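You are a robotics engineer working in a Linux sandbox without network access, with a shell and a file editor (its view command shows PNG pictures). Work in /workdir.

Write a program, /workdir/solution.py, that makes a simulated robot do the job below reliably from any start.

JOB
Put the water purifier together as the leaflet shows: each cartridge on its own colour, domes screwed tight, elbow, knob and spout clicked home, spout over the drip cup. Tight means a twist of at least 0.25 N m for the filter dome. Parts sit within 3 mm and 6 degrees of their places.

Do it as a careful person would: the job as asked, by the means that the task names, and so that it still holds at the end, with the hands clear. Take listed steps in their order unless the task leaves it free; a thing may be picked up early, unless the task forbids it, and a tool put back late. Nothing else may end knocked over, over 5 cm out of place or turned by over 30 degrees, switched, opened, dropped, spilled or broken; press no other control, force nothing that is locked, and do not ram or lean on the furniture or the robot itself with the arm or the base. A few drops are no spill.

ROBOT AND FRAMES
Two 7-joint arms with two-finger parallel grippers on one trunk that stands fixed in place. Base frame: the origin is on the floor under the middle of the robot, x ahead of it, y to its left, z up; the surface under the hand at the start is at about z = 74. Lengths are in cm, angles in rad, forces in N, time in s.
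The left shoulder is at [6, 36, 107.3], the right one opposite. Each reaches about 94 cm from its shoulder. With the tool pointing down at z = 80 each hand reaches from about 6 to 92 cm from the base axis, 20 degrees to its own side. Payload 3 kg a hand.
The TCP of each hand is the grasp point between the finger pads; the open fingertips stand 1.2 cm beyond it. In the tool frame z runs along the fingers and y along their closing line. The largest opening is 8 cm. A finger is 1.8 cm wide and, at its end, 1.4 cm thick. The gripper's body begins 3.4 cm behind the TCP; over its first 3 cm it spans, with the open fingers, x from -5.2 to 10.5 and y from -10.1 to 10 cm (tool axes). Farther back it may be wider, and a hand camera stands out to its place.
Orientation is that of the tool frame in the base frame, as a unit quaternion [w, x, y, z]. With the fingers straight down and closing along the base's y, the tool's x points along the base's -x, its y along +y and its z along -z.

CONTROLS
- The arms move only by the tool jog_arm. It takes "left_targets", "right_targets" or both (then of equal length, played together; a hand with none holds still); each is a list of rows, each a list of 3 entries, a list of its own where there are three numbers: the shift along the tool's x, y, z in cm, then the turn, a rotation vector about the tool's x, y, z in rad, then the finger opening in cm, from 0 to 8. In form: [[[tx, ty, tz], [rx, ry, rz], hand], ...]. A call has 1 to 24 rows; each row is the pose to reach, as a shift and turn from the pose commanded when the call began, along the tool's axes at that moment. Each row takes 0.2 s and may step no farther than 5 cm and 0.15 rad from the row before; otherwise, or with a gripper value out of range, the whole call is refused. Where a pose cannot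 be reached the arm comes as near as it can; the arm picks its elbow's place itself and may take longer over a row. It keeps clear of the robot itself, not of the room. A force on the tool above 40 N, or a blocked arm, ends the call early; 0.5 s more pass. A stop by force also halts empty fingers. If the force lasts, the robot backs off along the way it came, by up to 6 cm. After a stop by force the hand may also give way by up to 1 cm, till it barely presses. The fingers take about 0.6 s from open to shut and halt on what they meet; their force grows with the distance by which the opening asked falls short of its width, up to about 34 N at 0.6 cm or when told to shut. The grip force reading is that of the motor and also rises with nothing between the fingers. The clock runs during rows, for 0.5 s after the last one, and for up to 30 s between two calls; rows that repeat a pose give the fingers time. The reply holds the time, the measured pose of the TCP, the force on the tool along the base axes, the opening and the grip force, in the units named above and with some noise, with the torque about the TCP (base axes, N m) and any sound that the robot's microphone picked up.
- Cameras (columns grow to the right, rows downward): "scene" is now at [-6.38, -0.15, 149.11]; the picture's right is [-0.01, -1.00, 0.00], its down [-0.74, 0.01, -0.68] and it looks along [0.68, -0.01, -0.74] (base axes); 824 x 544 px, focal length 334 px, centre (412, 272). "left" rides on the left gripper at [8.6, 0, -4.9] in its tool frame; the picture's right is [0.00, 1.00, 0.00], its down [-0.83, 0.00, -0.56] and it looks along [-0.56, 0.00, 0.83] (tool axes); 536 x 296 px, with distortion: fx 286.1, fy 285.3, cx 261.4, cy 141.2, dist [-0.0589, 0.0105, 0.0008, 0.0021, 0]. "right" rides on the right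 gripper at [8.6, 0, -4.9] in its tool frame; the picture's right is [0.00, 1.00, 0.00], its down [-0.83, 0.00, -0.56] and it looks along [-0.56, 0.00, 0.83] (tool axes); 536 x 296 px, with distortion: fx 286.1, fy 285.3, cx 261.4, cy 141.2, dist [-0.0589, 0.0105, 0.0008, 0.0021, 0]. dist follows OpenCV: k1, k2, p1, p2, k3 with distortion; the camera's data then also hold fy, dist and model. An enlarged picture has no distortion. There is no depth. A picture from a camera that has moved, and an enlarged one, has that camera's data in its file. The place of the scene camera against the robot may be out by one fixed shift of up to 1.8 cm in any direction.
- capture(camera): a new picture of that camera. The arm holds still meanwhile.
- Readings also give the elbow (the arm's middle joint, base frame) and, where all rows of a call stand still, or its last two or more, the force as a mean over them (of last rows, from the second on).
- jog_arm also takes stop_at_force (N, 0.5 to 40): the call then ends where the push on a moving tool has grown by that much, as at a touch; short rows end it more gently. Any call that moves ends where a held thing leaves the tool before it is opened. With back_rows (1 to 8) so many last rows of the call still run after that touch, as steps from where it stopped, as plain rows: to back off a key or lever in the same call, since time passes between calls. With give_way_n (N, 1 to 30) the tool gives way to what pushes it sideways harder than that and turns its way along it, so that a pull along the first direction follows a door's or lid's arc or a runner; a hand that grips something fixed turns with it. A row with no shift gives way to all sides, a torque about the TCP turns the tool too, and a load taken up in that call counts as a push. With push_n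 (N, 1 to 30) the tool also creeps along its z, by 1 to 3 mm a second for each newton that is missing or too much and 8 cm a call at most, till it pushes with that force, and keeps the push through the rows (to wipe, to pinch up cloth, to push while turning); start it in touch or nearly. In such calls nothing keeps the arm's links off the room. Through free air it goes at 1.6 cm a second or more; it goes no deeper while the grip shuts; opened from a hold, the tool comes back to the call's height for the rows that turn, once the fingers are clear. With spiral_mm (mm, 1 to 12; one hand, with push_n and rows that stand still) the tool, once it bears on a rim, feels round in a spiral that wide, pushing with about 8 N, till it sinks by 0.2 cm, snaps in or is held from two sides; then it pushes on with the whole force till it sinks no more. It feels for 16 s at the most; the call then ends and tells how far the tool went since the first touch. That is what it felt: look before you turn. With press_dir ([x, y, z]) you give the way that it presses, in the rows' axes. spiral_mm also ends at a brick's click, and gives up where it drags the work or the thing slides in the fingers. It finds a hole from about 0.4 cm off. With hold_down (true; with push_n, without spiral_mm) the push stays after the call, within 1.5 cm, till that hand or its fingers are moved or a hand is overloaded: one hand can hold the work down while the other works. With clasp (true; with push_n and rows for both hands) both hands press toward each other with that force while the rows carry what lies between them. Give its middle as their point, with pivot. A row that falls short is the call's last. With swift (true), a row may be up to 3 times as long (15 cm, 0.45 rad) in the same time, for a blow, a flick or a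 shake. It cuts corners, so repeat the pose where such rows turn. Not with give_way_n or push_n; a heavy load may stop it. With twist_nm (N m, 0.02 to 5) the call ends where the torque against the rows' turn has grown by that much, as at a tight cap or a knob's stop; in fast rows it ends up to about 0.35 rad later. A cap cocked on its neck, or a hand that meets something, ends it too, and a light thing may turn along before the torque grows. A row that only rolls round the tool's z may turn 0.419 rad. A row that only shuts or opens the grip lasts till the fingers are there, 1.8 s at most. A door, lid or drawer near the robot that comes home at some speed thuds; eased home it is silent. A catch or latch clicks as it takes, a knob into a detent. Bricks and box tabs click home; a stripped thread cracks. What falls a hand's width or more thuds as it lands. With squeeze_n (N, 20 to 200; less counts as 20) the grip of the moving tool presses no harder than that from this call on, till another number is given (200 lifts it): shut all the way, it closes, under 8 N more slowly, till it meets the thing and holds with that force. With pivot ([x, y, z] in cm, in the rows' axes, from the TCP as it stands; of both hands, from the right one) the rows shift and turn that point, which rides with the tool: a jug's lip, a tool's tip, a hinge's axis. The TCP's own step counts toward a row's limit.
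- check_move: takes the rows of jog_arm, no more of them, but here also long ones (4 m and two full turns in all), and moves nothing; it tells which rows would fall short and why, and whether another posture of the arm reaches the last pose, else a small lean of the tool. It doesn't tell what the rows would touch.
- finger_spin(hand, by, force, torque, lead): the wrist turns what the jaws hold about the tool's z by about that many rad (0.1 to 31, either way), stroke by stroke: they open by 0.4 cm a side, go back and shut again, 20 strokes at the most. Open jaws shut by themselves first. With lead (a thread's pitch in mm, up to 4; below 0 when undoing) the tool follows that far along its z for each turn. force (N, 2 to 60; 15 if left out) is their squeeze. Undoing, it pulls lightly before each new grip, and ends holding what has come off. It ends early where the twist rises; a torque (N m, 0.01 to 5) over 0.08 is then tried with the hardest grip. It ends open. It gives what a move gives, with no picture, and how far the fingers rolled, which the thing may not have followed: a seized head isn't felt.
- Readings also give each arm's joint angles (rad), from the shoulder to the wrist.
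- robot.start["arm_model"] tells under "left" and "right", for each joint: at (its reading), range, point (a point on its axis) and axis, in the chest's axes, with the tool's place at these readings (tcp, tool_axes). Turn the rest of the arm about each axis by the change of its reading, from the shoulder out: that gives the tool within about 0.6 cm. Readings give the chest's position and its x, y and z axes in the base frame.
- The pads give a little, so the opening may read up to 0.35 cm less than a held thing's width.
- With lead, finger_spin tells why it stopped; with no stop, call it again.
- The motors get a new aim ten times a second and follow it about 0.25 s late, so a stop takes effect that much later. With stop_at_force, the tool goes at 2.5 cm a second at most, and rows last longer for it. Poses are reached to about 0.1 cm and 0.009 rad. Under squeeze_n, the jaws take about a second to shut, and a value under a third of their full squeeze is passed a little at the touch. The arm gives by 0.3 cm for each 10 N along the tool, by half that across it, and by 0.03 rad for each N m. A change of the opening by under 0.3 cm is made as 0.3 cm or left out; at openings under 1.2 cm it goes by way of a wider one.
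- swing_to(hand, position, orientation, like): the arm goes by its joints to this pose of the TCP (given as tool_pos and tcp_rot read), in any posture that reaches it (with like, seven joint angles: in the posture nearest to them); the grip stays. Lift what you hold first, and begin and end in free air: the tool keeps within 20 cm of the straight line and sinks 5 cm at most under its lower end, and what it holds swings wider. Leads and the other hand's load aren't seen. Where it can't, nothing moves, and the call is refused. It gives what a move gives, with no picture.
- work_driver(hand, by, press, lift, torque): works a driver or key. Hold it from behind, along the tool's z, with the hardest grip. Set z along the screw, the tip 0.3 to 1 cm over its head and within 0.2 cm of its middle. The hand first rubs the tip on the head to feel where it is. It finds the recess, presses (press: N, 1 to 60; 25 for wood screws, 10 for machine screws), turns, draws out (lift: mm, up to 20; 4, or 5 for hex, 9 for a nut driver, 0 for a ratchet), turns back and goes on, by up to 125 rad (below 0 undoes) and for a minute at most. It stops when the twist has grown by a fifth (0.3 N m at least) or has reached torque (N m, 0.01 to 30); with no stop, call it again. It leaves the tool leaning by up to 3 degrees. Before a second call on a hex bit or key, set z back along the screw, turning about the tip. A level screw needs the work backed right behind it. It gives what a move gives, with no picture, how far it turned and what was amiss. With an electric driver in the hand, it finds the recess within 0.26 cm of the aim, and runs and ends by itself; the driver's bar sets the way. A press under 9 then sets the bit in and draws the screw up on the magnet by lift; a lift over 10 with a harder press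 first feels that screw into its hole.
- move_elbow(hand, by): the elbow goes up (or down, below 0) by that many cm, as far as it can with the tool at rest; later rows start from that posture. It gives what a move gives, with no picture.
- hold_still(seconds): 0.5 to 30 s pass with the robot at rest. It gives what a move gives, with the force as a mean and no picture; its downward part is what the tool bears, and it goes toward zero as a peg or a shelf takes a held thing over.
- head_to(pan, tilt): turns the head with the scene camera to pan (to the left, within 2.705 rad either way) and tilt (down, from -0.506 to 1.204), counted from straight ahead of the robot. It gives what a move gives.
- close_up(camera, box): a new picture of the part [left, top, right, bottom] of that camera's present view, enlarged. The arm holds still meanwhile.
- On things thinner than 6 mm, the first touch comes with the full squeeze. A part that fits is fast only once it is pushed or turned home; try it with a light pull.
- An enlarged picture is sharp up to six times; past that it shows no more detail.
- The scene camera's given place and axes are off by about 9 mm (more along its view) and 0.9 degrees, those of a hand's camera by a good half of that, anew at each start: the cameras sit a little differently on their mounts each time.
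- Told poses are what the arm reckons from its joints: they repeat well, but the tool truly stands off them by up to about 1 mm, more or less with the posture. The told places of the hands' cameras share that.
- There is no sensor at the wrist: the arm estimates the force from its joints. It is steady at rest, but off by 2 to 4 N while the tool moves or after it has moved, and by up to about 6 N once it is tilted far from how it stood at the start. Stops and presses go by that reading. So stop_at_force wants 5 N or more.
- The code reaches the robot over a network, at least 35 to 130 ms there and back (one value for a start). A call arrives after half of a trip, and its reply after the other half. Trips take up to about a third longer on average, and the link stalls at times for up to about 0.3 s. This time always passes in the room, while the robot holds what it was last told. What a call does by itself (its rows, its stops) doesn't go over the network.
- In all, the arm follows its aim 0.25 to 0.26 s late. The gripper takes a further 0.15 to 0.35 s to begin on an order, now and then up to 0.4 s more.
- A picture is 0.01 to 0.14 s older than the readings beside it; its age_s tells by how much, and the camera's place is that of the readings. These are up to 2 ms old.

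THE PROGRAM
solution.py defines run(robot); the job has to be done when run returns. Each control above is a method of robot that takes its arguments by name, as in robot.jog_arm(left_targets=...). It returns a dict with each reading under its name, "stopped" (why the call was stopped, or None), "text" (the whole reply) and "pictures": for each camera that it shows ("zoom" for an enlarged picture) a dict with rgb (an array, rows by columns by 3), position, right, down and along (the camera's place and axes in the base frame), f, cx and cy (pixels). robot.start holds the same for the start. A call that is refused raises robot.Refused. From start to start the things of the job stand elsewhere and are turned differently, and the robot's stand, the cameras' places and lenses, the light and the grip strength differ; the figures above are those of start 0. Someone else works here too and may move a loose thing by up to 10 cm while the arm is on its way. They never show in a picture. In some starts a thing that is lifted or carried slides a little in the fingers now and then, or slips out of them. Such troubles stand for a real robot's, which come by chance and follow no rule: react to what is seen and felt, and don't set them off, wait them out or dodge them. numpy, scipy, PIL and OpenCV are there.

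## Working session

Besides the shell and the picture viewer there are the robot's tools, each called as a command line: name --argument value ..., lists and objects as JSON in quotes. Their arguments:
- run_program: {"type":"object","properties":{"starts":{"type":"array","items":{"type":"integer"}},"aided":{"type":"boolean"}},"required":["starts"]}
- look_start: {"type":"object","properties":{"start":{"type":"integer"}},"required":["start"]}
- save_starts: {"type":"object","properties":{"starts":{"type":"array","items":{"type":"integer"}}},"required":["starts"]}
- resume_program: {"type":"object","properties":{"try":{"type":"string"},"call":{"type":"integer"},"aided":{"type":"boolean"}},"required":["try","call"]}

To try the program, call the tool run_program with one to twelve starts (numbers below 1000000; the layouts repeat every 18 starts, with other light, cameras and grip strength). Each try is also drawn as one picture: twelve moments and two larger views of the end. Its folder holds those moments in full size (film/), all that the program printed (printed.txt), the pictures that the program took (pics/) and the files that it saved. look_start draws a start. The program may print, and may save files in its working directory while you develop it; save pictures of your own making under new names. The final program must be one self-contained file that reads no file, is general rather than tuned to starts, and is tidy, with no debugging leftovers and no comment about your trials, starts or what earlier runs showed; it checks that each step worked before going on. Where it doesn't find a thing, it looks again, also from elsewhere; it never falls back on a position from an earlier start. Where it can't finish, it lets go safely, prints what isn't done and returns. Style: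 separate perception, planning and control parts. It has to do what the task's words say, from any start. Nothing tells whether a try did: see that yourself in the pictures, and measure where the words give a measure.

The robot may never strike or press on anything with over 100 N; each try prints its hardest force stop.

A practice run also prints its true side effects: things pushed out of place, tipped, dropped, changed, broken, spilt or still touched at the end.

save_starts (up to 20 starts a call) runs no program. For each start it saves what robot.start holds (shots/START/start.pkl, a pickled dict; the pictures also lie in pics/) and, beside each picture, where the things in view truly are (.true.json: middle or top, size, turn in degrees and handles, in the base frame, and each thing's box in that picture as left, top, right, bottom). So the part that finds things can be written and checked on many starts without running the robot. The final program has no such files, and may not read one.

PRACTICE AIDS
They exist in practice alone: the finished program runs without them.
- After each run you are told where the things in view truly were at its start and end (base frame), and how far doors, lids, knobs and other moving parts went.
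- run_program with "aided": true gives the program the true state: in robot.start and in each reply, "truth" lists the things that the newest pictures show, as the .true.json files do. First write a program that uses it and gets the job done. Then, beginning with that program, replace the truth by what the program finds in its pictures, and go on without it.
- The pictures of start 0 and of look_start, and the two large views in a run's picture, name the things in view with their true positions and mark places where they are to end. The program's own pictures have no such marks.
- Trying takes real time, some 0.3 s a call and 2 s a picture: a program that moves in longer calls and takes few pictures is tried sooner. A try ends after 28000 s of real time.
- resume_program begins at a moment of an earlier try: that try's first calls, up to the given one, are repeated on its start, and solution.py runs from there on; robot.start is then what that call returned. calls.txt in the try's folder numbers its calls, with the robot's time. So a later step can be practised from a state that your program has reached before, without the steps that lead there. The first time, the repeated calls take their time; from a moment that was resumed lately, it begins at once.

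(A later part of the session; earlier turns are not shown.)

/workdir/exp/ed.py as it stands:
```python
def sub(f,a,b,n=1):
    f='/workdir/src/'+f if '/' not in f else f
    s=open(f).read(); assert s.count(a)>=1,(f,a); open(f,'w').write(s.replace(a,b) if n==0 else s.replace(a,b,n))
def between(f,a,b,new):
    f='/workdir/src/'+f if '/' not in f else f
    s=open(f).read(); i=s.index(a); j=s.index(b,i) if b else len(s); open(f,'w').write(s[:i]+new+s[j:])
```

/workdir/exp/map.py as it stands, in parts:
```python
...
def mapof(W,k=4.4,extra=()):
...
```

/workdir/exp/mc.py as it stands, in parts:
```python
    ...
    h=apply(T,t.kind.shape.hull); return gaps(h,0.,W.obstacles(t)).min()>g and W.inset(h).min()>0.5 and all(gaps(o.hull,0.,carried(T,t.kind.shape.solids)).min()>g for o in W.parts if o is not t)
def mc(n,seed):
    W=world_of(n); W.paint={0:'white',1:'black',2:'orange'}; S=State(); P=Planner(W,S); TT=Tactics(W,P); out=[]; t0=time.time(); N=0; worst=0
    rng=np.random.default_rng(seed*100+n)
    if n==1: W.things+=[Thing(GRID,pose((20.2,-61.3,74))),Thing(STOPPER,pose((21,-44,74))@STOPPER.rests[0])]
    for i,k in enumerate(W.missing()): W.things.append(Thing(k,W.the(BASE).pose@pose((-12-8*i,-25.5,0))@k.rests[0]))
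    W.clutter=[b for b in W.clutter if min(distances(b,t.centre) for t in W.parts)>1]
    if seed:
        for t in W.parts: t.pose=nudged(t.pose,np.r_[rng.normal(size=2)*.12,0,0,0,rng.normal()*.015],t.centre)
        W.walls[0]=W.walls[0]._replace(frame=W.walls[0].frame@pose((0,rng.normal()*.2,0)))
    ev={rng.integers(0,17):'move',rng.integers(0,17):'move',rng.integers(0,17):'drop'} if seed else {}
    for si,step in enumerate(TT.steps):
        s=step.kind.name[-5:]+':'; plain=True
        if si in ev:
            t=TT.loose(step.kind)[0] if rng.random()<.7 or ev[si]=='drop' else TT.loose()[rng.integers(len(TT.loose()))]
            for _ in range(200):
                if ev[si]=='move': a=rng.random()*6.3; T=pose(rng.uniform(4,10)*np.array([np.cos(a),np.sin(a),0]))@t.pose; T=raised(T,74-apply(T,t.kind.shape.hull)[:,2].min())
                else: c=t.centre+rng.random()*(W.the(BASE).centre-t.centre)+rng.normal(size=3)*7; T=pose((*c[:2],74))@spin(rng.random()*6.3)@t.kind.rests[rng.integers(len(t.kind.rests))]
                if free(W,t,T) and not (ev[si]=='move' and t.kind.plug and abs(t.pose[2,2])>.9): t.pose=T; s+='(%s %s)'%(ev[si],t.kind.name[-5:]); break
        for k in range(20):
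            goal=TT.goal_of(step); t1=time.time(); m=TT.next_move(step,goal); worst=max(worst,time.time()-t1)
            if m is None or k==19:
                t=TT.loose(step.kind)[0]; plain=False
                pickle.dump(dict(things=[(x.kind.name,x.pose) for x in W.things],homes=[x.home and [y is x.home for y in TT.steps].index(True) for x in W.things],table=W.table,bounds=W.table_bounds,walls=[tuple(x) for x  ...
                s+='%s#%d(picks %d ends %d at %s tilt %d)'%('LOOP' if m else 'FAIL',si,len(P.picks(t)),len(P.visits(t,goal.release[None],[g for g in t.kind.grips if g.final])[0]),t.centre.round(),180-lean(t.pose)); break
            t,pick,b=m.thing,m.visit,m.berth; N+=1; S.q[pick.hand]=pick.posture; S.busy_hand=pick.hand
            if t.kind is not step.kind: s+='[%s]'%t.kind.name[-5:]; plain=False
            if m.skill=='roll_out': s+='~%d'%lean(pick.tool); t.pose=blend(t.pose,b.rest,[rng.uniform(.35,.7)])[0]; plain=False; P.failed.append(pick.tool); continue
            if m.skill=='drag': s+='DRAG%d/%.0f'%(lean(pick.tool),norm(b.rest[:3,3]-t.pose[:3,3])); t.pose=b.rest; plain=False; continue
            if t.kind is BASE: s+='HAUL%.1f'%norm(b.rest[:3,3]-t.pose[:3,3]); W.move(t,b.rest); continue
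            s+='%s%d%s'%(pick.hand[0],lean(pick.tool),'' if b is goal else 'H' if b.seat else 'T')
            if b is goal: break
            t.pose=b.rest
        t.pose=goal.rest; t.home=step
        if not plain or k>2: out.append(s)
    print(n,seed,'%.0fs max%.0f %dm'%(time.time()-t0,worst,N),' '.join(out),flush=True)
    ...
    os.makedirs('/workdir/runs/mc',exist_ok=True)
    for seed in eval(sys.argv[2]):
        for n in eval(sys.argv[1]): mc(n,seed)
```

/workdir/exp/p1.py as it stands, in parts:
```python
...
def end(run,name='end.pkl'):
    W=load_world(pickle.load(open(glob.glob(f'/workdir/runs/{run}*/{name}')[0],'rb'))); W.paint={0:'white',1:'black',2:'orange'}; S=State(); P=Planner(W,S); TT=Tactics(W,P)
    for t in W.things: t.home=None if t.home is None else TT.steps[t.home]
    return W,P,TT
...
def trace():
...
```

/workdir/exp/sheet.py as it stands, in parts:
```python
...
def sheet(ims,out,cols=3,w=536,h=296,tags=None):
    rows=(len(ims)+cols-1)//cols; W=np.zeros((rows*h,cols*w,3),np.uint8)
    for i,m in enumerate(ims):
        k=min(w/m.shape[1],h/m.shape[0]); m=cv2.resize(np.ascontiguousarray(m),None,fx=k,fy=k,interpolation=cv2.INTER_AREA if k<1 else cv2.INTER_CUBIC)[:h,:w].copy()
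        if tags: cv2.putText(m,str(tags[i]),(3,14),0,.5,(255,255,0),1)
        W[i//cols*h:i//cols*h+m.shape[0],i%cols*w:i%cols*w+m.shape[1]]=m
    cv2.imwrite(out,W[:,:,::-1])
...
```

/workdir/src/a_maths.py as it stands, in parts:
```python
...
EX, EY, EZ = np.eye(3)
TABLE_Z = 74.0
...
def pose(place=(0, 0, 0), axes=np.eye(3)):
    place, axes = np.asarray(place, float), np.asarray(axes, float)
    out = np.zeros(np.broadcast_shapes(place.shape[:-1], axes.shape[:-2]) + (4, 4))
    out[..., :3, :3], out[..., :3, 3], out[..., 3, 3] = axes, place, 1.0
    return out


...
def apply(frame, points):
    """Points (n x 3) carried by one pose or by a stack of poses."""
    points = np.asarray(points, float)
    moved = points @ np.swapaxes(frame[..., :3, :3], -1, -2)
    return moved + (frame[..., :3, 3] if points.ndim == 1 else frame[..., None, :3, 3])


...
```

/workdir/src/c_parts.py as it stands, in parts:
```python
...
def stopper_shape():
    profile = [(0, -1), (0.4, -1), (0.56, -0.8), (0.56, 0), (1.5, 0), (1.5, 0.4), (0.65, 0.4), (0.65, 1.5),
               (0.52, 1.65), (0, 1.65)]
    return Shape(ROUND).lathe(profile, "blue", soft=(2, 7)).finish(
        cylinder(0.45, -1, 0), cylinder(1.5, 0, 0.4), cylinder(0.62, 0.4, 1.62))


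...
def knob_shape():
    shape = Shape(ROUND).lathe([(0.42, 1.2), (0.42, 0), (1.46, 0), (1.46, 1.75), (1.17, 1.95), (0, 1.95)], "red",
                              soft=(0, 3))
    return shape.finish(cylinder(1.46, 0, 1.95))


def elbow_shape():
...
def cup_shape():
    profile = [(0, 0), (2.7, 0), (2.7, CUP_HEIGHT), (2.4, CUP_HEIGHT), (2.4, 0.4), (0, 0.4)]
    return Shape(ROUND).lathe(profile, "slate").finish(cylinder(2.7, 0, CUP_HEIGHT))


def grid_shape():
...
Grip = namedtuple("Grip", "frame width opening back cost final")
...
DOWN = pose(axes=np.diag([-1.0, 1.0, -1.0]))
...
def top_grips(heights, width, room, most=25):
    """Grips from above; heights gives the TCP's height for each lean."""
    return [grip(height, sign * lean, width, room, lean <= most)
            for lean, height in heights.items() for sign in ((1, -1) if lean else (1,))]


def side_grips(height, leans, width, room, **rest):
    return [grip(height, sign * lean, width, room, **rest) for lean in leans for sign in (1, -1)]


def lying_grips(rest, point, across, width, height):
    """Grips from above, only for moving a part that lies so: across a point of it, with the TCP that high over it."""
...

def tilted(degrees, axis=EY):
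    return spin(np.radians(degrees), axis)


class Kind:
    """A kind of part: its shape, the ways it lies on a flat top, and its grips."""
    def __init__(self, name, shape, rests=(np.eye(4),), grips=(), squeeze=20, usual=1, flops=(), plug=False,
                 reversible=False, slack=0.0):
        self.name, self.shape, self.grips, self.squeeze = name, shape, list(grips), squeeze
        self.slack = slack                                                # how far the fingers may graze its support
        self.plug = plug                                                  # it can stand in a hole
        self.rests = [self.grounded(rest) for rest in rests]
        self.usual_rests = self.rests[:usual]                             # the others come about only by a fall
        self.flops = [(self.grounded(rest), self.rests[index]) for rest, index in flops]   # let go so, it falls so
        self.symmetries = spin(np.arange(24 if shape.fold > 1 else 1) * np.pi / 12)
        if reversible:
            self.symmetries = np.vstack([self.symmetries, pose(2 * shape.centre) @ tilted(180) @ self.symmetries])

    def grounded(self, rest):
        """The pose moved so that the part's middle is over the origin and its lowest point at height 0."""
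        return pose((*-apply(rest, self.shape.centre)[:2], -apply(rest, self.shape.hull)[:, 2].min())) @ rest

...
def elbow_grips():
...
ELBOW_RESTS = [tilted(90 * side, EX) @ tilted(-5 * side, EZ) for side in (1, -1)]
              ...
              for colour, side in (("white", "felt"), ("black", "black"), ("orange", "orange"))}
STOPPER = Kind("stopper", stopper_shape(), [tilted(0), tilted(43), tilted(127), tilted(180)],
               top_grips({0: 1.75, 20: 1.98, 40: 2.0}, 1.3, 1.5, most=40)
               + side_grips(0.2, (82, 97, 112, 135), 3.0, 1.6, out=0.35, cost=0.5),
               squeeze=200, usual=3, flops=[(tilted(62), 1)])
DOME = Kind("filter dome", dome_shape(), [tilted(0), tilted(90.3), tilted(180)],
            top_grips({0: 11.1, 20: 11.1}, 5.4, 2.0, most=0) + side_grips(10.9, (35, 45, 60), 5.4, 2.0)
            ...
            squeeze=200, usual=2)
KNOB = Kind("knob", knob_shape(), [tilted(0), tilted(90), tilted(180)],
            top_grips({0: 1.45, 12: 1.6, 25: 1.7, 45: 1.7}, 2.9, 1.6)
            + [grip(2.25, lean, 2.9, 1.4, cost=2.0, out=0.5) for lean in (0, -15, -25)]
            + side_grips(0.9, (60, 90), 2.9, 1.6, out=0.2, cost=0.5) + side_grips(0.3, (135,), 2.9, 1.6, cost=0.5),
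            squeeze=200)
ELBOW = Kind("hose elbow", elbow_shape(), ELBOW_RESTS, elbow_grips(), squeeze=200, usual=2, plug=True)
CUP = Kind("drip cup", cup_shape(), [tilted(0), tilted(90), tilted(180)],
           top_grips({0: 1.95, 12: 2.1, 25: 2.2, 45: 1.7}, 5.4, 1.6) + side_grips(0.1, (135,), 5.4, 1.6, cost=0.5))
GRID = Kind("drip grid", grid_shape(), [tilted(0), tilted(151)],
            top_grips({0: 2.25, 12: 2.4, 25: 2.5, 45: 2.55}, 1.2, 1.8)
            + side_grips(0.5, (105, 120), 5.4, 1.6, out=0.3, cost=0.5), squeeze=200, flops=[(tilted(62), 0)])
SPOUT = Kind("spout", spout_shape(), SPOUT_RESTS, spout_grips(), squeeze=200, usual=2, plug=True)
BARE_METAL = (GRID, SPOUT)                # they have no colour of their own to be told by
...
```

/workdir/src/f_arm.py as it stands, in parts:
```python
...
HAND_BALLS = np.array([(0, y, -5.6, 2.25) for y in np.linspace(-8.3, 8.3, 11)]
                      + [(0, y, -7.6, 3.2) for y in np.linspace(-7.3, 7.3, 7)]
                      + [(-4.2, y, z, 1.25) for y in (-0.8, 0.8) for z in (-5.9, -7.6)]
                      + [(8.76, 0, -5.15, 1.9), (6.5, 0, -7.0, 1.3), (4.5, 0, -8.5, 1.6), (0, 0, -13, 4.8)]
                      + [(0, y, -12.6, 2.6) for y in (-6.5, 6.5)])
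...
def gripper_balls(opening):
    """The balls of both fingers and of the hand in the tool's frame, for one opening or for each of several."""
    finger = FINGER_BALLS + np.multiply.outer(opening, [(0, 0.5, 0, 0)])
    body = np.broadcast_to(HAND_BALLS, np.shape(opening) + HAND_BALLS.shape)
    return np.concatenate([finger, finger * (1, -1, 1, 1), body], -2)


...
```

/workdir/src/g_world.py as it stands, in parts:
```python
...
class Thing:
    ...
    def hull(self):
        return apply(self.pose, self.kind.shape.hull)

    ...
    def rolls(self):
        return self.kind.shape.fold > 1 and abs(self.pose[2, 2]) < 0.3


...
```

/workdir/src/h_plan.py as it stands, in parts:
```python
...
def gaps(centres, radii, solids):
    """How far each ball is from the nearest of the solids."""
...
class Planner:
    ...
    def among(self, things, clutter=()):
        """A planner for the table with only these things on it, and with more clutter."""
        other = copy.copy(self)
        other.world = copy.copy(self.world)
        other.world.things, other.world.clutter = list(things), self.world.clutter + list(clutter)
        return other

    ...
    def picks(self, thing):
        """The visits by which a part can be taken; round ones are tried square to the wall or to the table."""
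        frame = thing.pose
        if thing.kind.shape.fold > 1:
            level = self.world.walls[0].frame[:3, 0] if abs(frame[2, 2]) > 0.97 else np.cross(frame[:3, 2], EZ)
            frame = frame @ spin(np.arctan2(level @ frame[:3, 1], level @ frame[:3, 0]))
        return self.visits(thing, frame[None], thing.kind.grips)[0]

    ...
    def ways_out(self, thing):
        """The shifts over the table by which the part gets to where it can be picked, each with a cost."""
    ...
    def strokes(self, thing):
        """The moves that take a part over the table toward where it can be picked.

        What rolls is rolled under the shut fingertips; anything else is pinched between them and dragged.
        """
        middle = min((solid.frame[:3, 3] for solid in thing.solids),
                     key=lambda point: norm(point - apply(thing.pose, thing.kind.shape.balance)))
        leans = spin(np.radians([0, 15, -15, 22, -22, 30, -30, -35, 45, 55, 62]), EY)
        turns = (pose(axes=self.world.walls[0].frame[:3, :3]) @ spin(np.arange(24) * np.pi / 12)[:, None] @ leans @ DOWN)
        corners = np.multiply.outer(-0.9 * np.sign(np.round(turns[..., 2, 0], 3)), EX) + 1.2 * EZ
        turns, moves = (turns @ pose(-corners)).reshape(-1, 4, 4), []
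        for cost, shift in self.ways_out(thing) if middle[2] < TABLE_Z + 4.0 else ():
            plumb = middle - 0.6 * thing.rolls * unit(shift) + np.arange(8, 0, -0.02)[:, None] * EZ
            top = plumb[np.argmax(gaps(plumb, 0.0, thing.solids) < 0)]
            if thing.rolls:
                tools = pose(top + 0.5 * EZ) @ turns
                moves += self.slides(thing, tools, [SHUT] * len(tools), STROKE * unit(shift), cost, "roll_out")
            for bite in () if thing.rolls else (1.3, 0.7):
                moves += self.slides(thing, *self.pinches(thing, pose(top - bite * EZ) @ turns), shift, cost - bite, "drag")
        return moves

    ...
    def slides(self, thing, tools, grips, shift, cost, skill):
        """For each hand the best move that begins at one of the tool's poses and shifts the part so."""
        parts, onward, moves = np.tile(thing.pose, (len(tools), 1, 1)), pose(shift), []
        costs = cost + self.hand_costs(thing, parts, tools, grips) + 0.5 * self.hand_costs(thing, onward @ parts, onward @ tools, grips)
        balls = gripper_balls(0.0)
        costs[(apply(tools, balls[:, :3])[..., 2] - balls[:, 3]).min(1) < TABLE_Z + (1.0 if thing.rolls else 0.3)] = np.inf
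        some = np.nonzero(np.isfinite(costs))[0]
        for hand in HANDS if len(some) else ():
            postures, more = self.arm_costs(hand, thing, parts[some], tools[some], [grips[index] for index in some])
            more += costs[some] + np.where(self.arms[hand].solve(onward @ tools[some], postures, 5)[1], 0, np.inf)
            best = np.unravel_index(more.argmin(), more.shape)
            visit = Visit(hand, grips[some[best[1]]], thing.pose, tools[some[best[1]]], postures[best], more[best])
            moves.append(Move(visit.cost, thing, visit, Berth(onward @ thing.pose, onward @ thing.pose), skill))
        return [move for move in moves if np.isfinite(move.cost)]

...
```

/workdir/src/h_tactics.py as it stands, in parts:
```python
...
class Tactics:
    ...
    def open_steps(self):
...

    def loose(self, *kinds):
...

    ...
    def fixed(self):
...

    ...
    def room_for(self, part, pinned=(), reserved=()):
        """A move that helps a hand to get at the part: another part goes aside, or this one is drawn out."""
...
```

run_program --starts '[72,81,76,83,87]' --aided true

```text
start 72: the program ran to its end; ended at 1480 s after 970 calls; force stops 0; side effects: none; picture: runs/035_start72/film.png
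truly, at the start (base frame, cm): purifier base middle [73.1, -6.0, 77.1], turned -80.0 degrees; sealing ring middle [49.5, -4.1, 75.7], turned -77.0 degrees; sediment cartridge middle [46.7, 11.9, 78.2], turned -172.0 degrees; cartridge stopper middle [60.4, -24.0, 75.2], turned 4.0 degrees; sealing ring middle [51.1, -11.4, 75.7], turned -77.0 degrees; carbon cartridge middle [72.1, 24.7, 78.2], turned 114.0 degrees; cartridge stopper middle [55.1, -41.7, 75.9], turned -144.0 degrees; sealing ring middle [52.8, -18.7, 75.7], turned -77.0 degrees; mineral cartridge middle [52.5, 19.2, 78.2], turned 111.0 degrees; drip cup middle [82.1, -41.1, 74.9], turned -83.0 degrees; drip grid middle [69.6, -38.9, 75.1], turned 124.0 degrees; filter dome middle [65.7, -29.5, 80.2], turned -81.0 degrees; filter dome middle [74.9, -26.2, 80.2], turned -86.0 degrees; filter dome middle [92.5, -29.8, 76.7], turned -101.0 degrees; hose elbow middle [63.4, 11.4, 75.0], turned 76.0 degrees; curved spout middle [60.4, 23.1, 75.3], turned -78.0 degrees
truly, at the end (base frame, cm): purifier base middle [73.0, -6.0, 77.1], turned -81.0 degrees; sealing ring middle [77.5, -5.2, 77.0], turned -49.0 degrees; sediment cartridge middle [75.9, 4.6, 82.8], turned 143.0 degrees; sealing ring middle [79.2, -15.0, 77.0], turned -54.0 degrees; carbon cartridge middle [77.5, -5.2, 82.8], turned 151.0 degrees; mineral cartridge middle [79.1, -15.1, 82.8], turned 46.0 degrees; drip cup middle [68.4, -10.8, 77.7], turned 9.0 degrees; drip grid middle [68.4, -10.8, 79.1], turned 159.0 degrees; filter dome middle [75.9, 4.6, 83.5], turned -89.0 degrees; filter dome middle [77.6, -5.2, 83.5], turned -173.0 degrees; filter dome middle [79.2, -15.1, 83.5], turned -147.0 degrees; hose elbow middle [65.9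, 5.4, 79.3], turned -81.0 degrees; curved spout middle [69.3, -15.2, 83.2], turned -80.0 degrees; tap knob middle [67.2, -2.4, 78.2], turned 56.0 degrees
The purifier is put together.
3215 s, cpu 168, 379 MB pics 343

start 81: the program ran to its end; ended at 1453 s after 983 calls; force stops 0; side effects: none; picture: runs/035_start81/film.png
truly, at the start (base frame, cm): purifier base middle [65.1, -0.9, 77.1], turned -83.0 degrees; sealing ring middle [46.0, 8.6, 75.7], turned -78.0 degrees; sediment cartridge middle [43.0, 28.1, 78.2], turned -109.0 degrees; cartridge stopper middle [80.4, -34.5, 75.2], turned -154.0 degrees; sealing ring middle [47.5, 1.2, 75.7], turned -78.0 degrees; carbon cartridge middle [46.7, 17.7, 78.2], turned 148.0 degrees; cartridge stopper middle [43.2, -13.2, 75.3], turned -49.0 degrees; sealing ring middle [49.1, -6.1, 75.7], turned -78.0 degrees; mineral cartridge middle [56.5, 31.3, 78.2], turned -78.0 degrees; cartridge stopper middle [47.4, -22.3, 75.3], turned 122.0 degrees; drip cup middle [50.0, -39.4, 74.9], turned 89.0 degrees; drip grid middle [57.9, -37.2, 75.1], turned -78.0 degrees; filter dome middle [67.0, -27.4, 76.7], turned 119.0 degrees; filter dome middle [78.6, -25.7, 76.7], turned -171.0 degrees; filter dome middle [91.1, -23.9, 76.7], turned 153.0 degrees; hose elbow middle [81.2, -6.0, 75.0], turned 86.0 degrees
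truly, at the end (base frame, cm): purifier base middle [65.0, -1.0, 77.1], turned -84.0 degrees; sealing ring middle [70.6, -10.3, 77.0], turned -100.0 degrees; sediment cartridge middle [68.4, 9.6, 82.8], turned -142.0 degrees; carbon cartridge middle [69.4, -0.4, 82.8], turned 112.0 degrees; mineral cartridge middle [70.6, -10.4, 82.8], turned 108.0 degrees; drip cup middle [50.0, -39.4, 74.9], turned 89.0 degrees; drip grid middle [57.9, -37.2, 75.1], turned -78.0 degrees; filter dome middle [69.5, -0.4, 83.5], turned 165.0 degrees; filter dome middle [68.4, 9.5, 83.5], turned 128.0 degrees; filter dome middle [70.7, -10.4, 83.5], turned -99.0 degrees; hose elbow middle [37.3, 35.8, 75.0], turned 90.0 degrees; curved spout middle [69.0, 22.3, 81.2], turned 178.0 degrees; tap knob middle [61.7, -15.7, 78.2], turned 86.0 degrees
Setback: the right hand did not get where it should (stopped in row 4 (right hand): the held thing left the tool; the commanded pose is now the measured one).
Setback: the right hand did not get where it should (stopped in row 7 (right hand): the held thing left the tool; the commanded pose is now the measured one).
Setback: the orange cartridge slipped out of the fingers.
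Setback: the right hand was stopped on its way: stopped in row 8 (right hand): the held thing left the tool; the commanded pose is now the measured one.
Setback: no knob can be taken to its place.
Setback: no knob can be taken to its place.
Setback: no knob can be taken to its place.
Setback: no knob can be taken to its place.
Setback: no knob can be taken to its place.
Setback: no knob can be taken to its place.
Setback: no knob can be taken to its place.
Not fitted: knob, hose elbow, drip cup, drip grid, spout.
3061 s, cpu 196, 451 MB pics 305

start 76: the program ran to its end; ended at 1735 s after 1134 calls; force stops 0; side effects: none; picture: runs/035_start76/film.png
truly, at the start (base frame, cm): purifier base middle [62.6, -27.3, 77.1], turned -99.0 degrees; sealing ring middle [46.6, -9.5, 75.7], turned -97.0 degrees; sediment cartridge middle [65.2, 13.1, 78.2], turned 76.0 degrees; cartridge stopper middle [50.1, -32.5, 75.2], turned 115.0 degrees; sealing ring middle [45.7, -17.0, 75.7], turned -97.0 degrees; carbon cartridge middle [50.2, 13.9, 78.2], turned -83.0 degrees; cartridge stopper middle [36.8, -35.2, 75.3], turned -148.0 degrees; sealing ring middle [44.8, -24.4, 75.7], turned -97.0 degrees; mineral cartridge middle [46.2, -1.2, 78.2], turned -106.0 degrees; cartridge stopper middle [37.8, -26.8, 75.3], turned -106.0 degrees; drip cup middle [54.0, -54.8, 74.9], turned -87.0 degrees; drip grid middle [41.1, -58.1, 75.1], turned -94.0 degrees; filter dome middle [58.3, -60.1, 76.7], turned -81.0 degrees; filter dome middle [69.6, -58.6, 76.7], turned -13.0 degrees; filter dome middle [79.3, -47.6, 76.7], turned -124.0 degrees; hose elbow middle [61.4, 3.5, 75.0], turned 41.0 degrees
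truly, at the end (base frame, cm): purifier base middle [62.5, -27.2, 77.1], turned -99.0 degrees; sealing ring middle [65.5, -37.8, 77.0], turned -151.0 degrees; sediment cartridge middle [68.5, -18.1, 82.8], turned 82.0 degrees; cartridge stopper middle [65.5, -37.9, 87.4], turned 32.0 degrees; sealing ring middle [68.6, -18.0, 77.0], turned -133.0 degrees; carbon cartridge middle [67.0, -28.0, 82.8], turned -148.0 degrees; sealing ring middle [67.0, -28.0, 77.0], turned -149.0 degrees; mineral cartridge middle [65.5, -37.9, 82.8], turned 180.0 degrees; drip cup middle [56.7, -30.5, 77.7], turned -52.0 degrees; drip grid middle [56.8, -30.6, 79.1], turned 7.0 degrees; filter dome middle [65.5, -37.8, 83.5], turned 93.0 degrees; filter dome middle [68.6, -18.0, 83.5], turned -46.0 degrees; filter dome middle [67.1, -27.9, 83.5], turned -113.0 degrees; hose elbow middle [59.3, -14.2, 79.3], turned -98.0 degrees; curved spout middle [56.0, -34.8, 83.2], turned -97.0 degrees; tap knob middle [58.1, -22.0, 78.2], turned -105.0 degrees
Setback: the purifier's base is not in sight.
The purifier is put together.
3756 s, cpu 192, 408 MB pics 386

start 83: the program ran to its end; ended at 1435 s after 977 calls; force stops 0; side effects: none; picture: runs/035_start83/film.png
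truly, at the start (base frame, cm): purifier base middle [72.8, -22.3, 77.1], turned -100.0 degrees; sealing ring middle [57.2, -4.1, 75.7], turned -96.0 degrees; sediment cartridge middle [66.1, 16.2, 78.2], turned 61.0 degrees; cartridge stopper middle [52.7, -40.8, 75.8], turned 17.0 degrees; sealing ring middle [56.4, -11.6, 75.7], turned -96.0 degrees; carbon cartridge middle [72.8, -3.0, 78.2], turned 82.0 degrees; cartridge stopper middle [48.3, -9.6, 75.3], turned 44.0 degrees; sealing ring middle [55.7, -19.1, 75.7], turned -96.0 degrees; mineral cartridge middle [55.9, 4.2, 78.2], turned 1.0 degrees; cartridge stopper middle [75.4, -55.0, 75.3], turned 140.0 degrees; drip cup middle [48.4, -51.8, 74.9], turned -156.0 degrees; drip grid middle [68.7, -50.5, 75.1], turned -30.0 degrees; filter dome middle [67.7, -42.0, 80.2], turned -100.0 degrees; filter dome middle [90.6, -52.2, 76.7], turned 8.0 degrees; filter dome middle [79.5, -47.8, 80.2], turned -123.0 degrees; hose elbow middle [75.7, 11.9, 75.0], turned 83.0 degrees
truly, at the end (base frame, cm): purifier base middle [72.9, -22.4, 77.1], turned -100.0 degrees; sealing ring middle [77.3, -23.2, 77.0], turned -133.0 degrees; sediment cartridge middle [79.0, -13.3, 82.8], turned 46.0 degrees; sealing ring middle [75.6, -33.0, 77.0], turned -121.0 degrees; carbon cartridge middle [77.3, -23.1, 82.8], turned 34.0 degrees; cartridge stopper middle [79.0, -13.3, 87.4], turned 140.0 degrees; sealing ring middle [79.0, -13.3, 77.0], turned -109.0 degrees; mineral cartridge middle [75.6, -33.0, 82.8], turned 38.0 degrees; drip cup middle [66.9, -25.6, 77.7], turned -63.0 degrees; drip grid middle [66.9, -25.7, 79.1], turned 19.0 degrees; filter dome middle [79.1, -13.3, 83.5], turned -74.0 degrees; filter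 dome middle [75.7, -33.0, 83.5], turned 41.0 degrees; filter dome middle [77.4, -23.2, 83.5], turned -129.0 degrees; hose elbow middle [69.8, -9.3, 79.3], turned -99.0 degrees; curved spout middle [66.3, -29.8, 83.2], turned -100.0 degrees; tap knob middle [68.5, -17.0, 78.2], turned -47.0 degrees
Setback: the drip grid is not home.
The purifier is put together.
3169 s, cpu 149, 393 MB pics 341

start 87: the program ran to its end; ended at 1497 s after 984 calls; force stops 0; side effects: none; picture: runs/035_start87/film.png
truly, at the start (base frame, cm): purifier base middle [57.7, -25.3, 77.1], turned -97.0 degrees; sealing ring middle [38.2, -10.3, 75.7], turned -94.0 degrees; sediment cartridge middle [33.7, 0.0, 78.2], turned -7.0 degrees; sealing ring middle [37.7, -17.7, 75.7], turned -94.0 degrees; carbon cartridge middle [42.8, 3.5, 78.2], turned 79.0 degrees; cartridge stopper middle [42.2, -42.6, 75.2], turned 45.0 degrees; sealing ring middle [37.2, -25.2, 75.7], turned -94.0 degrees; mineral cartridge middle [47.6, 11.7, 78.2], turned -60.0 degrees; cartridge stopper middle [61.2, -48.7, 75.3], turned 155.0 degrees; drip cup middle [46.9, -51.9, 74.9], turned -88.0 degrees; drip grid middle [36.1, -59.4, 75.1], turned -92.0 degrees; filter dome middle [53.6, -61.6, 76.7], turned 90.0 degrees; filter dome middle [52.3, -44.9, 80.2], turned -95.0 degrees; filter dome middle [70.6, -56.2, 76.7], turned -98.0 degrees; hose elbow middle [75.2, 5.1, 75.0], turned -146.0 degrees; curved spout middle [64.7, 9.0, 75.6], turned -44.0 degrees
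truly, at the end (base frame, cm): purifier base middle [57.5, -25.3, 77.1], turned -96.0 degrees; sealing ring middle [63.2, -15.8, 77.0], turned -131.0 degrees; sediment cartridge middle [63.1, -15.9, 82.8], turned -29.0 degrees; carbon cartridge middle [62.0, -25.8, 82.8], turned 71.0 degrees; mineral cartridge middle [60.9, -35.7, 82.8], turned -157.0 degrees; drip cup middle [52.0, -28.5, 77.7], turned 126.0 degrees; drip grid middle [51.9, -28.4, 79.1], turned -20.0 degrees; filter dome middle [61.0, -35.7, 83.5], turned -166.0 degrees; filter dome middle [63.2, -15.8, 83.5], turned -75.0 degrees; filter dome middle [62.1, -25.8, 83.5], turned -135.0 degrees; hose elbow middle [53.8, -12.4, 79.3], turned -98.0 degrees; curved spout middle [51.4, -33.1, 83.2], turned -96.0 degrees; tap knob middle [52.9, -20.2, 78.2], turned 62.0 degrees
The purifier is put together.
3332 s, cpu 149, 453 MB pics 337
```

```bash
cd /workdir; wc -l /tmp/mc.txt; grep -E "FAIL|LOOP|Error" /tmp/mc.txt | sed -E 's/^([0-9]+ [0-9]+ [0-9]+s max[0-9]+).* ([^ ]*:[^:]*(FAIL|LOOP)[^)]*\)).*/\1 \2/' | cut -c1-170; grep -E "PLAN|SETBACK|inspect.*knob|find.*knob" runs/035_start81/log.txt | cut -c1-135 | tail -52 | head -36
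```

```text
108 /tmp/mc.txt
1 1 19s max3 opper:FAIL#8(picks 0 ends 112 at [ 40. -34.  75.] tilt 180)
3 1 35s max11 opper:FAIL#8(picks 0 ends 183 at [ 51. -33.  75.] tilt 180)
8 1 29s max6 ring:(drop  ring)FAIL#2(picks 0 ends 34 at [84.  5. 74.] tilt 0)
9 1 50s max11 dome:FAIL#11(picks 0 ends 23 at [78.  7. 80.] tilt 180)
14 1 40s max4 ring:(move  ring)FAIL#2(picks 0 ends 47 at [ 80. -35.  74.] tilt 0)
15 1 22s max4 opper:FAIL#8(picks 0 ends 119 at [ 46. -44.  75.] tilt 180)
16 1 37s max5 opper:FAIL#8(picks 0 ends 122 at [ 56. -49.  75.] tilt 180)
1 2 21s max3 knob:(drop knob)DRAG30/1DRAG30/2FAIL#12(picks 1 ends 42 at [ 22. -37.  75.] tilt 180)
2 2 19s max2 knob:(drop knob)FAIL#12(picks 3 ends 48 at [ 59. -37.  75.] tilt 90)
3 2 37s max11 grid:(drop  grid)FAIL#15(picks 2 ends 45 at [ 51. -42.  75.] tilt 151)
6 2 18s max2 knob:(drop knob)FAIL#12(picks 2 ends 45 at [ 66. -51.  75.] tilt 90)
9 2 42s max9 knob:(drop knob)FAIL#12(picks 0 ends 48 at [ 70. -17.  75.] tilt 180)
12 2 30s max5 opper:(drop opper)FAIL#8(picks 0 ends 182 at [ 77. -14.  75.] tilt 180)
0 3 25s max4 knob:(drop knob)FAIL#12(picks 2 ends 48 at [ 66. -31.  75.] tilt 90)
1 3 28s max4 grid:(drop  grid)FAIL#15(picks 1 ends 31 at [ 37. -35.  75.] tilt 151)
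2 3 28s max4 opper:FAIL#8(picks 0 ends 109 at [ 43. -11.  75.] tilt 180)
3 3 40s max10 grid:(drop  grid)FAIL#15(picks 0 ends 45 at [ 74. -18.  75.] tilt 151)
6 3 23s max3 grid:(drop  grid)DRAG15/6FAIL#15(picks 2 ends 29 at [ 49. -52.  75.] tilt 151)
9 3 46s max10 knob:(drop knob)~35~62~29~45~15FAIL#12(picks 2 ends 48 at [ 73. -29.  75.] tilt 90)
5 4 31s max5 opper:(drop opper)FAIL#8(picks 0 ends 124 at [ 50. -45.  75.] tilt 180)
9 4 58s max15 opper:[ dome]r30TFAIL#8(picks 0 ends 165 at [ 80. -35.  75.] tilt 43)
11 4 35s max12 grid:(drop  grid)FAIL#15(picks 4 ends 28 at [66.  6. 75.] tilt 151)
2 5 24s max3 dome:~34FAIL#11(picks 0 ends 24 at [ 48. -51.  77.] tilt 91)
8 5 35s max7 knob:(drop knob)FAIL#12(picks 11 ends 48 at [ 51. -16.  75.] tilt 180)
9 5 40s max10 opper:FAIL#8(picks 0 ends 165 at [41. -2. 75.] tilt 180)
11 5 19s max3 ring:FAIL#2(picks 0 ends 32 at [ 88. -16.  74.] tilt 0)
16 5 29s max4 opper:(drop opper)[ dome]r0TFAIL#8(picks 2 ends 122 at [ 70. -45.  75.] tilt 128)
17 5 40s max5 spout:(drop spout)FAIL#16(picks 0 ends 2 at [ 87. -18.  75.] tilt 99)
2 6 30s max3 dome:FAIL#11(picks 0 ends 24 at [ 47. -52.  77.] tilt 91)
4 6 31s max4 cup:(drop p cup)FAIL#14(picks 10 ends 32 at [47. -3. 75.] tilt 180)
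7 6 39s max8 knob:(drop knob)FAIL#12(picks 4 ends 48 at [ 62. -42.  75.] tilt 180)
13 6 31s max4 cup:(drop p cup)FAIL#14(picks 2 ends 28 at [ 46. -65.  75.] tilt 180)
 155 find #33 knob 0.62 sh1.00 sn0.92 e7485899 [73.77, -34.87, 74.98] tilt 1 
 274 PLAN sealing ring | hose elbow 24.1 right grip 86 lean 22 drag ([78.7, -5.4, 75.0], None) clock 142.6
 326 PLAN sealing ring | hose elbow 20.1 right grip 36 lean 26 carry ([36.3, 36.7, 75.0], None) clock 177.0
 418 PLAN sealing ring | sealing ring 2.4 right grip 0 lean 1 carry goal clock 232.0
 476 PLAN sealing ring | sealing ring 2.3 right grip 0 lean 1 carry goal clock 265.4
 490 SETBACK the right hand did not get where it should (stopped in row 4 (right hand): the held thing left the tool; the commanded pos
 524 PLAN sealing ring | sealing ring 2.3 right grip 0 lean 1 carry goal clock 298.6
 582 PLAN sealing ring | sealing ring 2.2 right grip 0 lean 0 carry goal clock 333.1
 645 PLAN white cartridge | white cartridge 1.4 right grip 0 lean 0 carry goal clock 368.7
 717 PLAN black cartridge | black cartridge 1.2 right grip 2 lean 20 carry goal clock 409.4
 780 PLAN orange cartridge | orange cartridge 1.6 right grip 2 lean 20 carry goal clock 444.0
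 800 SETBACK the right hand did not get where it should (stopped in row 7 (right hand): the held thing left the tool; the commanded pos
 802 SETBACK the orange cartridge slipped out of the fingers
 843 PLAN orange cartridge | orange cartridge 1.4 left grip 1 lean 20 carry goal clock 480.8
 936 PLAN stopper | stopper 1.6 left grip 0 lean 1 carry goal clock 525.5
1046 PLAN stopper | stopper 1.8 right grip 1 lean 18 carry goal clock 583.3
1154 PLAN stopper | filter dome 37.0 right grip 8 lean 31 carry ([44.4, 23.1, 74.0], None) clock 635.2
1235 PLAN stopper | stopper 26.1 right grip 13 lean 15 drag ([78.5, -26.5, 75.0], None) clock 687.5
1269 PLAN stopper | stopper 2.7 right grip 4 lean 10 carry goal clock 716.9
1378 PLAN filter dome | filter dome 1.5 right grip 0 lean 0 carry goal clock 773.3
1756 PLAN filter dome | filter dome 7.4 right grip 8 lean 31 carry ([44.4, 23.1, 74.0], None) clock 899.2
1831 PLAN filter dome | filter dome 1.2 right grip 0 lean 0 carry goal clock 939.8
2254 PLAN filter dome | filter dome 17.0 right grip 28 lean 15 carry ([39.9, 18.5, 76.8], None) clock 1074.7
2335 PLAN filter dome | filter dome 5.8 left grip 8 lean 30 carry ([44.4, 23.1, 74.0], None) clock 1122.3
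2417 PLAN filter dome | filter dome 1.1 right grip 0 lean 0 carry goal clock 1169.1
2812 inspect #272 knob 0.72 sh1.00 sn0.66 e8897899 [73.35, -34.83, 74.95] tilt 1 
2814 PLAN knob | knob 1.9 right grip 4 lean 24 carry goal clock 1293.1
2839 SETBACK the right hand was stopped on its way: stopped in row 8 (right hand): the held thing left the tool; the commanded pose is 
2858 find #278 knob 0.55 sh1.00 sn0.92 e8675789 [61.66, -15.66, 78.34] tilt 87 
2872 inspect #280 knob 0.67 sh1.00 sn0.65 e9898889 [61.73, -15.68, 78.27] tilt 90 
2873 SETBACK no knob can be taken to its place
2900 inspect #284 knob 0.72 sh1.00 sn0.89 e9998989 [61.74, -15.65, 78.14] tilt 90 
2901 SETBACK no knob can be taken to its place
2930 inspect #288 knob 0.68 sh1.00 sn0.57 e7978699 [61.82, -15.74, 78.3] tilt 97 
2931 SETBACK no knob can be taken to its place
2958 inspect #292 knob 0.75 sh1.00 sn0.86 e9898999 [61.74, -15.59, 78.09] tilt 89 
```

```bash
cd /workdir/exp; export OMP_NUM_THREADS=1 OPENBLAS_NUM_THREADS=1; grep -n "rolls" ../src/*.py | cut -c1-60; python3 - <<'E'
from ed import *
sub('c_parts.py','''def tilted(degrees''','''def rim_grips(tilts, height, width):
    """Grips for turning a low round part that lies so tilted: with the pads' lowest corners, across it at that height."""
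    grips = []
    for tilt, bearing, lean in itertools.product(tilts, (0, 180), (-26, 0, 30, 55)):
        frame = pose(height * EZ) @ tilted(-tilt) @ tilted(bearing, EZ) @ tilted(lean) @ DOWN @ pose((0.45 * np.sign(lean), 0, -0.7))
        grips += [Grip(frame, width, width + 1.4, 0.0, 1.5, False)] * (tilt < 180 or not bearing)
    return grips


def tilted(degrees''')
between('c_parts.py','''STOPPER = Kind(''','''DOME = Kind(''','''STOPPER = Kind("stopper", stopper_shape(), [tilted(0), tilted(43), tilted(127), tilted(180)],
               top_grips({0: 1.75, 20: 1.98, 40: 2.0}, 1.3, 1.5, most=40)
               + side_grips(0.2, (82, 97, 112, 135), 3.0, 1.6, out=0.35, cost=0.5) + rim_grips((127, 180), 0.2, 3.0),
               squeeze=200, usual=3, flops={62: 1, 72: 1, 140: 2})
''')
between('c_parts.py','''KNOB = Kind(''','''SPOUT = Kind(''','''KNOB = Kind("knob", knob_shape(), [tilted(0), tilted(90), tilted(180)],
            top_grips({0: 1.45, 12: 1.6, 25: 1.7, 45: 1.7}, 2.9, 1.6) + rim_grips((90, 180), 0.75, 2.9)
            + lying_grips(tilted(90), (0, 0, 0.98), EZ, 1.95, 0.5), squeeze=200, flops={20: 0, 35: 0, 110: 1})
ELBOW = Kind("hose elbow", elbow_shape(), ELBOW_RESTS, elbow_grips(), squeeze=200, usual=2, plug=True)
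CUP = Kind("drip cup", cup_shape(), [tilted(0), tilted(90), tilted(180)],
           top_grips({0: 1.95, 12: 2.1, 25: 2.2, 45: 1.7}, 5.4, 1.6) + rim_grips((90, 180), 0.65, 5.4),
           flops={25: 0, 45: 0, 95: 1})
GRID = Kind("drip grid", grid_shape(), [tilted(0), tilted(151)],
            top_grips({0: 2.25, 12: 2.4, 25: 2.5, 45: 2.55}, 1.2, 1.8) + rim_grips((151,), 0.75, 5.4),
            squeeze=200, flops={62: 0, 74: 0})
''')
sub('c_parts.py','''        self.flops = [(self.grounded(rest), self.rests[index]) for rest, index in flops]   # let go so, it falls so''',
'''        self.flops = [(self.grounded(tilted(tilt)), self.rests[index])    # let go so tilted, it tips into that rest
                      for tilt, index in dict(flops).items()]''')
sub('g_world.py','''        return self.kind.shape.fold > 1 and abs(self.pose[2, 2]) < 0.3''','''        """Whether it is a long round thing on its side."""
        return self.kind.shape.fold > 1 and self.kind.shape.size > 4 and abs(self.pose[2, 2]) < 0.3''')
sub('h_plan.py','''if middle[2] < TABLE_Z + 4.0 else ():''','''if np.ptp(thing.hull[:, 2]) < 6.5 else ():''')
sub('h_plan.py','''            for bite in () if thing.rolls else (1.3, 0.7):''','''            for bite in () if thing.rolls else np.unique(np.minimum((1.3, 0.7), top[2] - TABLE_Z - 0.15)):''')
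sub('h_plan.py','''        costs[(apply(tools, balls[:, :3])[..., 2] - balls[:, 3]).min(1) < TABLE_Z + (1.0 if thing.rolls else 0.3)] = np.inf
''','''        costs[(apply(tools, HAND_BALLS[:, :3])[..., 2] - HAND_BALLS[:, 3]).min(1) < TABLE_Z + (1.0 if thing.rolls else 0.3)] = np.inf
''')
sub('h_plan.py','''        balls = gripper_balls(0.0)
        costs[(apply''','''        costs[(apply''')
E
cat > re.py <<'E'
E
rm re.py; python3 - <<'E'
s=open('mc.py').read()
s=s.replace("def mc(n,seed):","def mc(n,seed,given=None):").replace("    for si,step in enumerate(TT.steps):\n","    if given: W,P,TT=given; S=P.state; ev={}; first=TT.open_steps()[0]\n    for si,step in enumerate(TT.steps):\n        if given and step is not first: continue\n").replace("if not plain or k>2:","if not plain or k>2 or given:").replace("                pickle.dump(","                if not given: pickle.dump(")
s=s.replace("    for seed in eval(sys.argv[2]):","""    if sys.argv[1]=='again':
        for f in sorted(glob.glob('/workdir/runs/mc/*.pkl'))[int(sys.argv[2])::2]: print(f[17:],end=' '); mc(0,0,end('mc',f.split('/')[-1]))
        sys.exit()
    for seed in eval(sys.argv[2]):""")
open('mc.py','w').write(s)
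E
cp ../runs/035_start81/end.pkl ../runs/mc/r81.pkl; cp ../runs/034_start62/end.pkl ../runs/mc/r62.pkl
cat > again.sh <<'E'
export OMP_NUM_THREADS=1 OPENBLAS_NUM_THREADS=1; cd /workdir/exp
python3 mc.py again 0 > /tmp/a.txt 2>&1 & python3 mc.py again 1 > /tmp/b.txt 2>&1; wait; cat /tmp/a.txt /tmp/b.txt | sed 's/.pkl 0 0//' | cut -c1-170
E
bash again.sh
```

```text
../src/g_world.py:30:    def rolls(self):
../src/h_plan.py:237:        across = unit(np.cross(thing.po
../src/h_plan.py:238:        ways = apply(spin(np.arange(0, 
../src/h_plan.py:246:        costs += (0.7 if thing.rolls el
../src/h_plan.py:253:        What rolls is rolled under the 
../src/h_plan.py:262:            plumb = middle - 0.6 * thin
../src/h_plan.py:264:            if thing.rolls:
../src/h_plan.py:267:            for bite in () if thing.rol
../src/h_plan.py:284:        costs[(apply(tools, balls[:, :3
../src/k_skills.py:70:        """Sets the shut fingertips on
0_3_12 6s max6 2m knob:r0Tr12
11_5_2 2s max2 0m  ring:FAIL#2(picks 0 ends 32 at [ 88. -16.  74.] tilt 0)
13_6_14 8s max4 3m p cup:r55Tr46Tr0
15_1_8 15s max8 3m opper:r23Tr14Tr22
16_5_8 6s max6 2m opper:r32Tr2
1_1_8 14s max7 3m opper:l26Tl30Tr22
1_3_15 5s max2 3m  grid:l7Tl26Tl25
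2_2_12 5s max5 2m knob:r30Tr12
2_5_11 2s max2 0m  dome:FAIL#11(picks 0 ends 24 at [ 48. -51.  77.] tilt 91)
3_1_8 16s max6 4m opper:[ dome]r0Tr30Tl30Tl22
3_3_15 6s max2 4m  grid:DRAG15/10r26Tr55Tr12
5_4_8 14s max7 3m opper:r26Tr30Tr22
6_3_15 3s max2 2m  grid:r27Tr0
8_1_2 3s max3 2m  ring:DRAG15/6l0
9_1_11 1s max1 0m  dome:FAIL#11(picks 0 ends 23 at [78.  7. 80.] tilt 180)
9_3_12 5s max4 2m knob:r14Tr12
9_5_8 13s max7 3m opper:l30Tl30Tl22
r81 6s max6 2m knob:r30Tr12
11_4_15 3s max2 2m  grid:r27Tr12
12_2_8 18s max7 4m opper:[ dome]r0Tr2Tl32Tl22
14_1_2 2s max2 0m  ring:FAIL#2(picks 0 ends 47 at [ 80. -35.  74.] tilt 0)
16_1_8 13s max7 3m opper:r26Tr30Tr22
17_5_16 0s max0 0m spout:FAIL#16(picks 0 ends 2 at [ 87. -18.  75.] tilt 99)
1_2_12 19s max7 4m knob:l29Tl55Tl44Tl12
2_2_11 2s max2 0m  dome:FAIL#11(picks 0 ends 24 at [ 48. -51.  77.] tilt 91)
2_3_8 12s max6 3m opper:r29Tr30Tr22
2_6_11 2s max2 0m  dome:FAIL#11(picks 0 ends 24 at [ 47. -52.  77.] tilt 91)
3_2_15 2s max2 2m  grid:r26Tr12
4_6_14 9s max4 3m p cup:r55Tr44Tr12
6_2_12 6s max5 2m knob:r15Tr0
7_6_12 14s max8 3m knob:r26Tr44Tr0
8_5_12 11s max5 3m knob:r55Tl44Tl0
9_2_12 11s max6 3m knob:r25Tr44Tr12
9_4_8 14s max14 0m opper:FAIL#8(picks 0 ends 165 at [ 80. -35.  75.] tilt 43)
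r62 4s max3 2m opper:[ dome]r19Tr0
```

```bash
cd /workdir/exp; export OMP_NUM_THREADS=1 OPENBLAS_NUM_THREADS=1; cat > g1.py <<'E'
from map import *
ims=[]; trace()
for f in ('2_2_11','9_4_8','11_5_2','14_1_2','17_5_16','9_1_11'):
    W,P,TT=end('mc',f+'.pkl'); ims.append(mapof(W)); t=TT.loose(TT.open_steps()[0].kind)[0]; Q=P.among(TT.fixed()+[t])
    print(f,'alone picks',len(Q.picks(t)),'ways',[(round(c),s.round()[:2]) for c,s in Q.ways_out(t)],'wall',gaps(t.hull,0.,W.walls).min().round(1))
    if f[:3] in ('2_2','9_4'): TT.room_for(t)
sheet(ims,'/workdir/pics/s.png',3,520,385)
E
python3 g1.py 2>&1 | grep -v '^ *-> 0 ' | head -50
```

```text
2_2_11 alone picks 0 ways [] wall 0.9
clearing  dome[48, -51] lifts
-> None 0s
clearing  dome[48, -51] strokes
  strokes  dome[48, -51] 
  strokes  dome[48, -51] 
-> None 0s
9_4_8 alone picks 0 ways [(3, array([-1.,  6.])), (3, array([-5.,  6.])), (3, array([2., 8.])), (5, array([-10.,   3.]))] wall 3.1
clearing opper[80, -35] lifts
-> None 0s
clearing opper[80, -35] strokes
  strokes opper[80, -35] 
  strokes opper[80, -35] 
  -> 8 1s
  strokes opper[80, -35] 
  -> 6 1s
  strokes opper[80, -35] 
  -> 6 1s
  strokes opper[80, -35] 
  -> 6 1s
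  strokes opper[80, -35] 
  -> 4 1s
  strokes opper[80, -35] 
  aside  dome[91, -24] 
    transfer  dome[91, -24] 
    -> None 2s
    transfer  dome[91, -24] 
    -> None 2s
    transfer  dome[91, -24] 
    -> None 2s
  -> None 6s
-> None 14s
11_5_2 alone picks 0 ways [] wall 6.0
14_1_2 alone picks 0 ways [] wall 6.0
17_5_16 alone picks 0 ways [] wall 6.0
9_1_11 alone picks 0 ways [(3, array([-0.,  1.])), (3, array([-1.,  1.])), (4, array([0., 1.])), (6, array([-1.,  0.]))] wall 6.0
```

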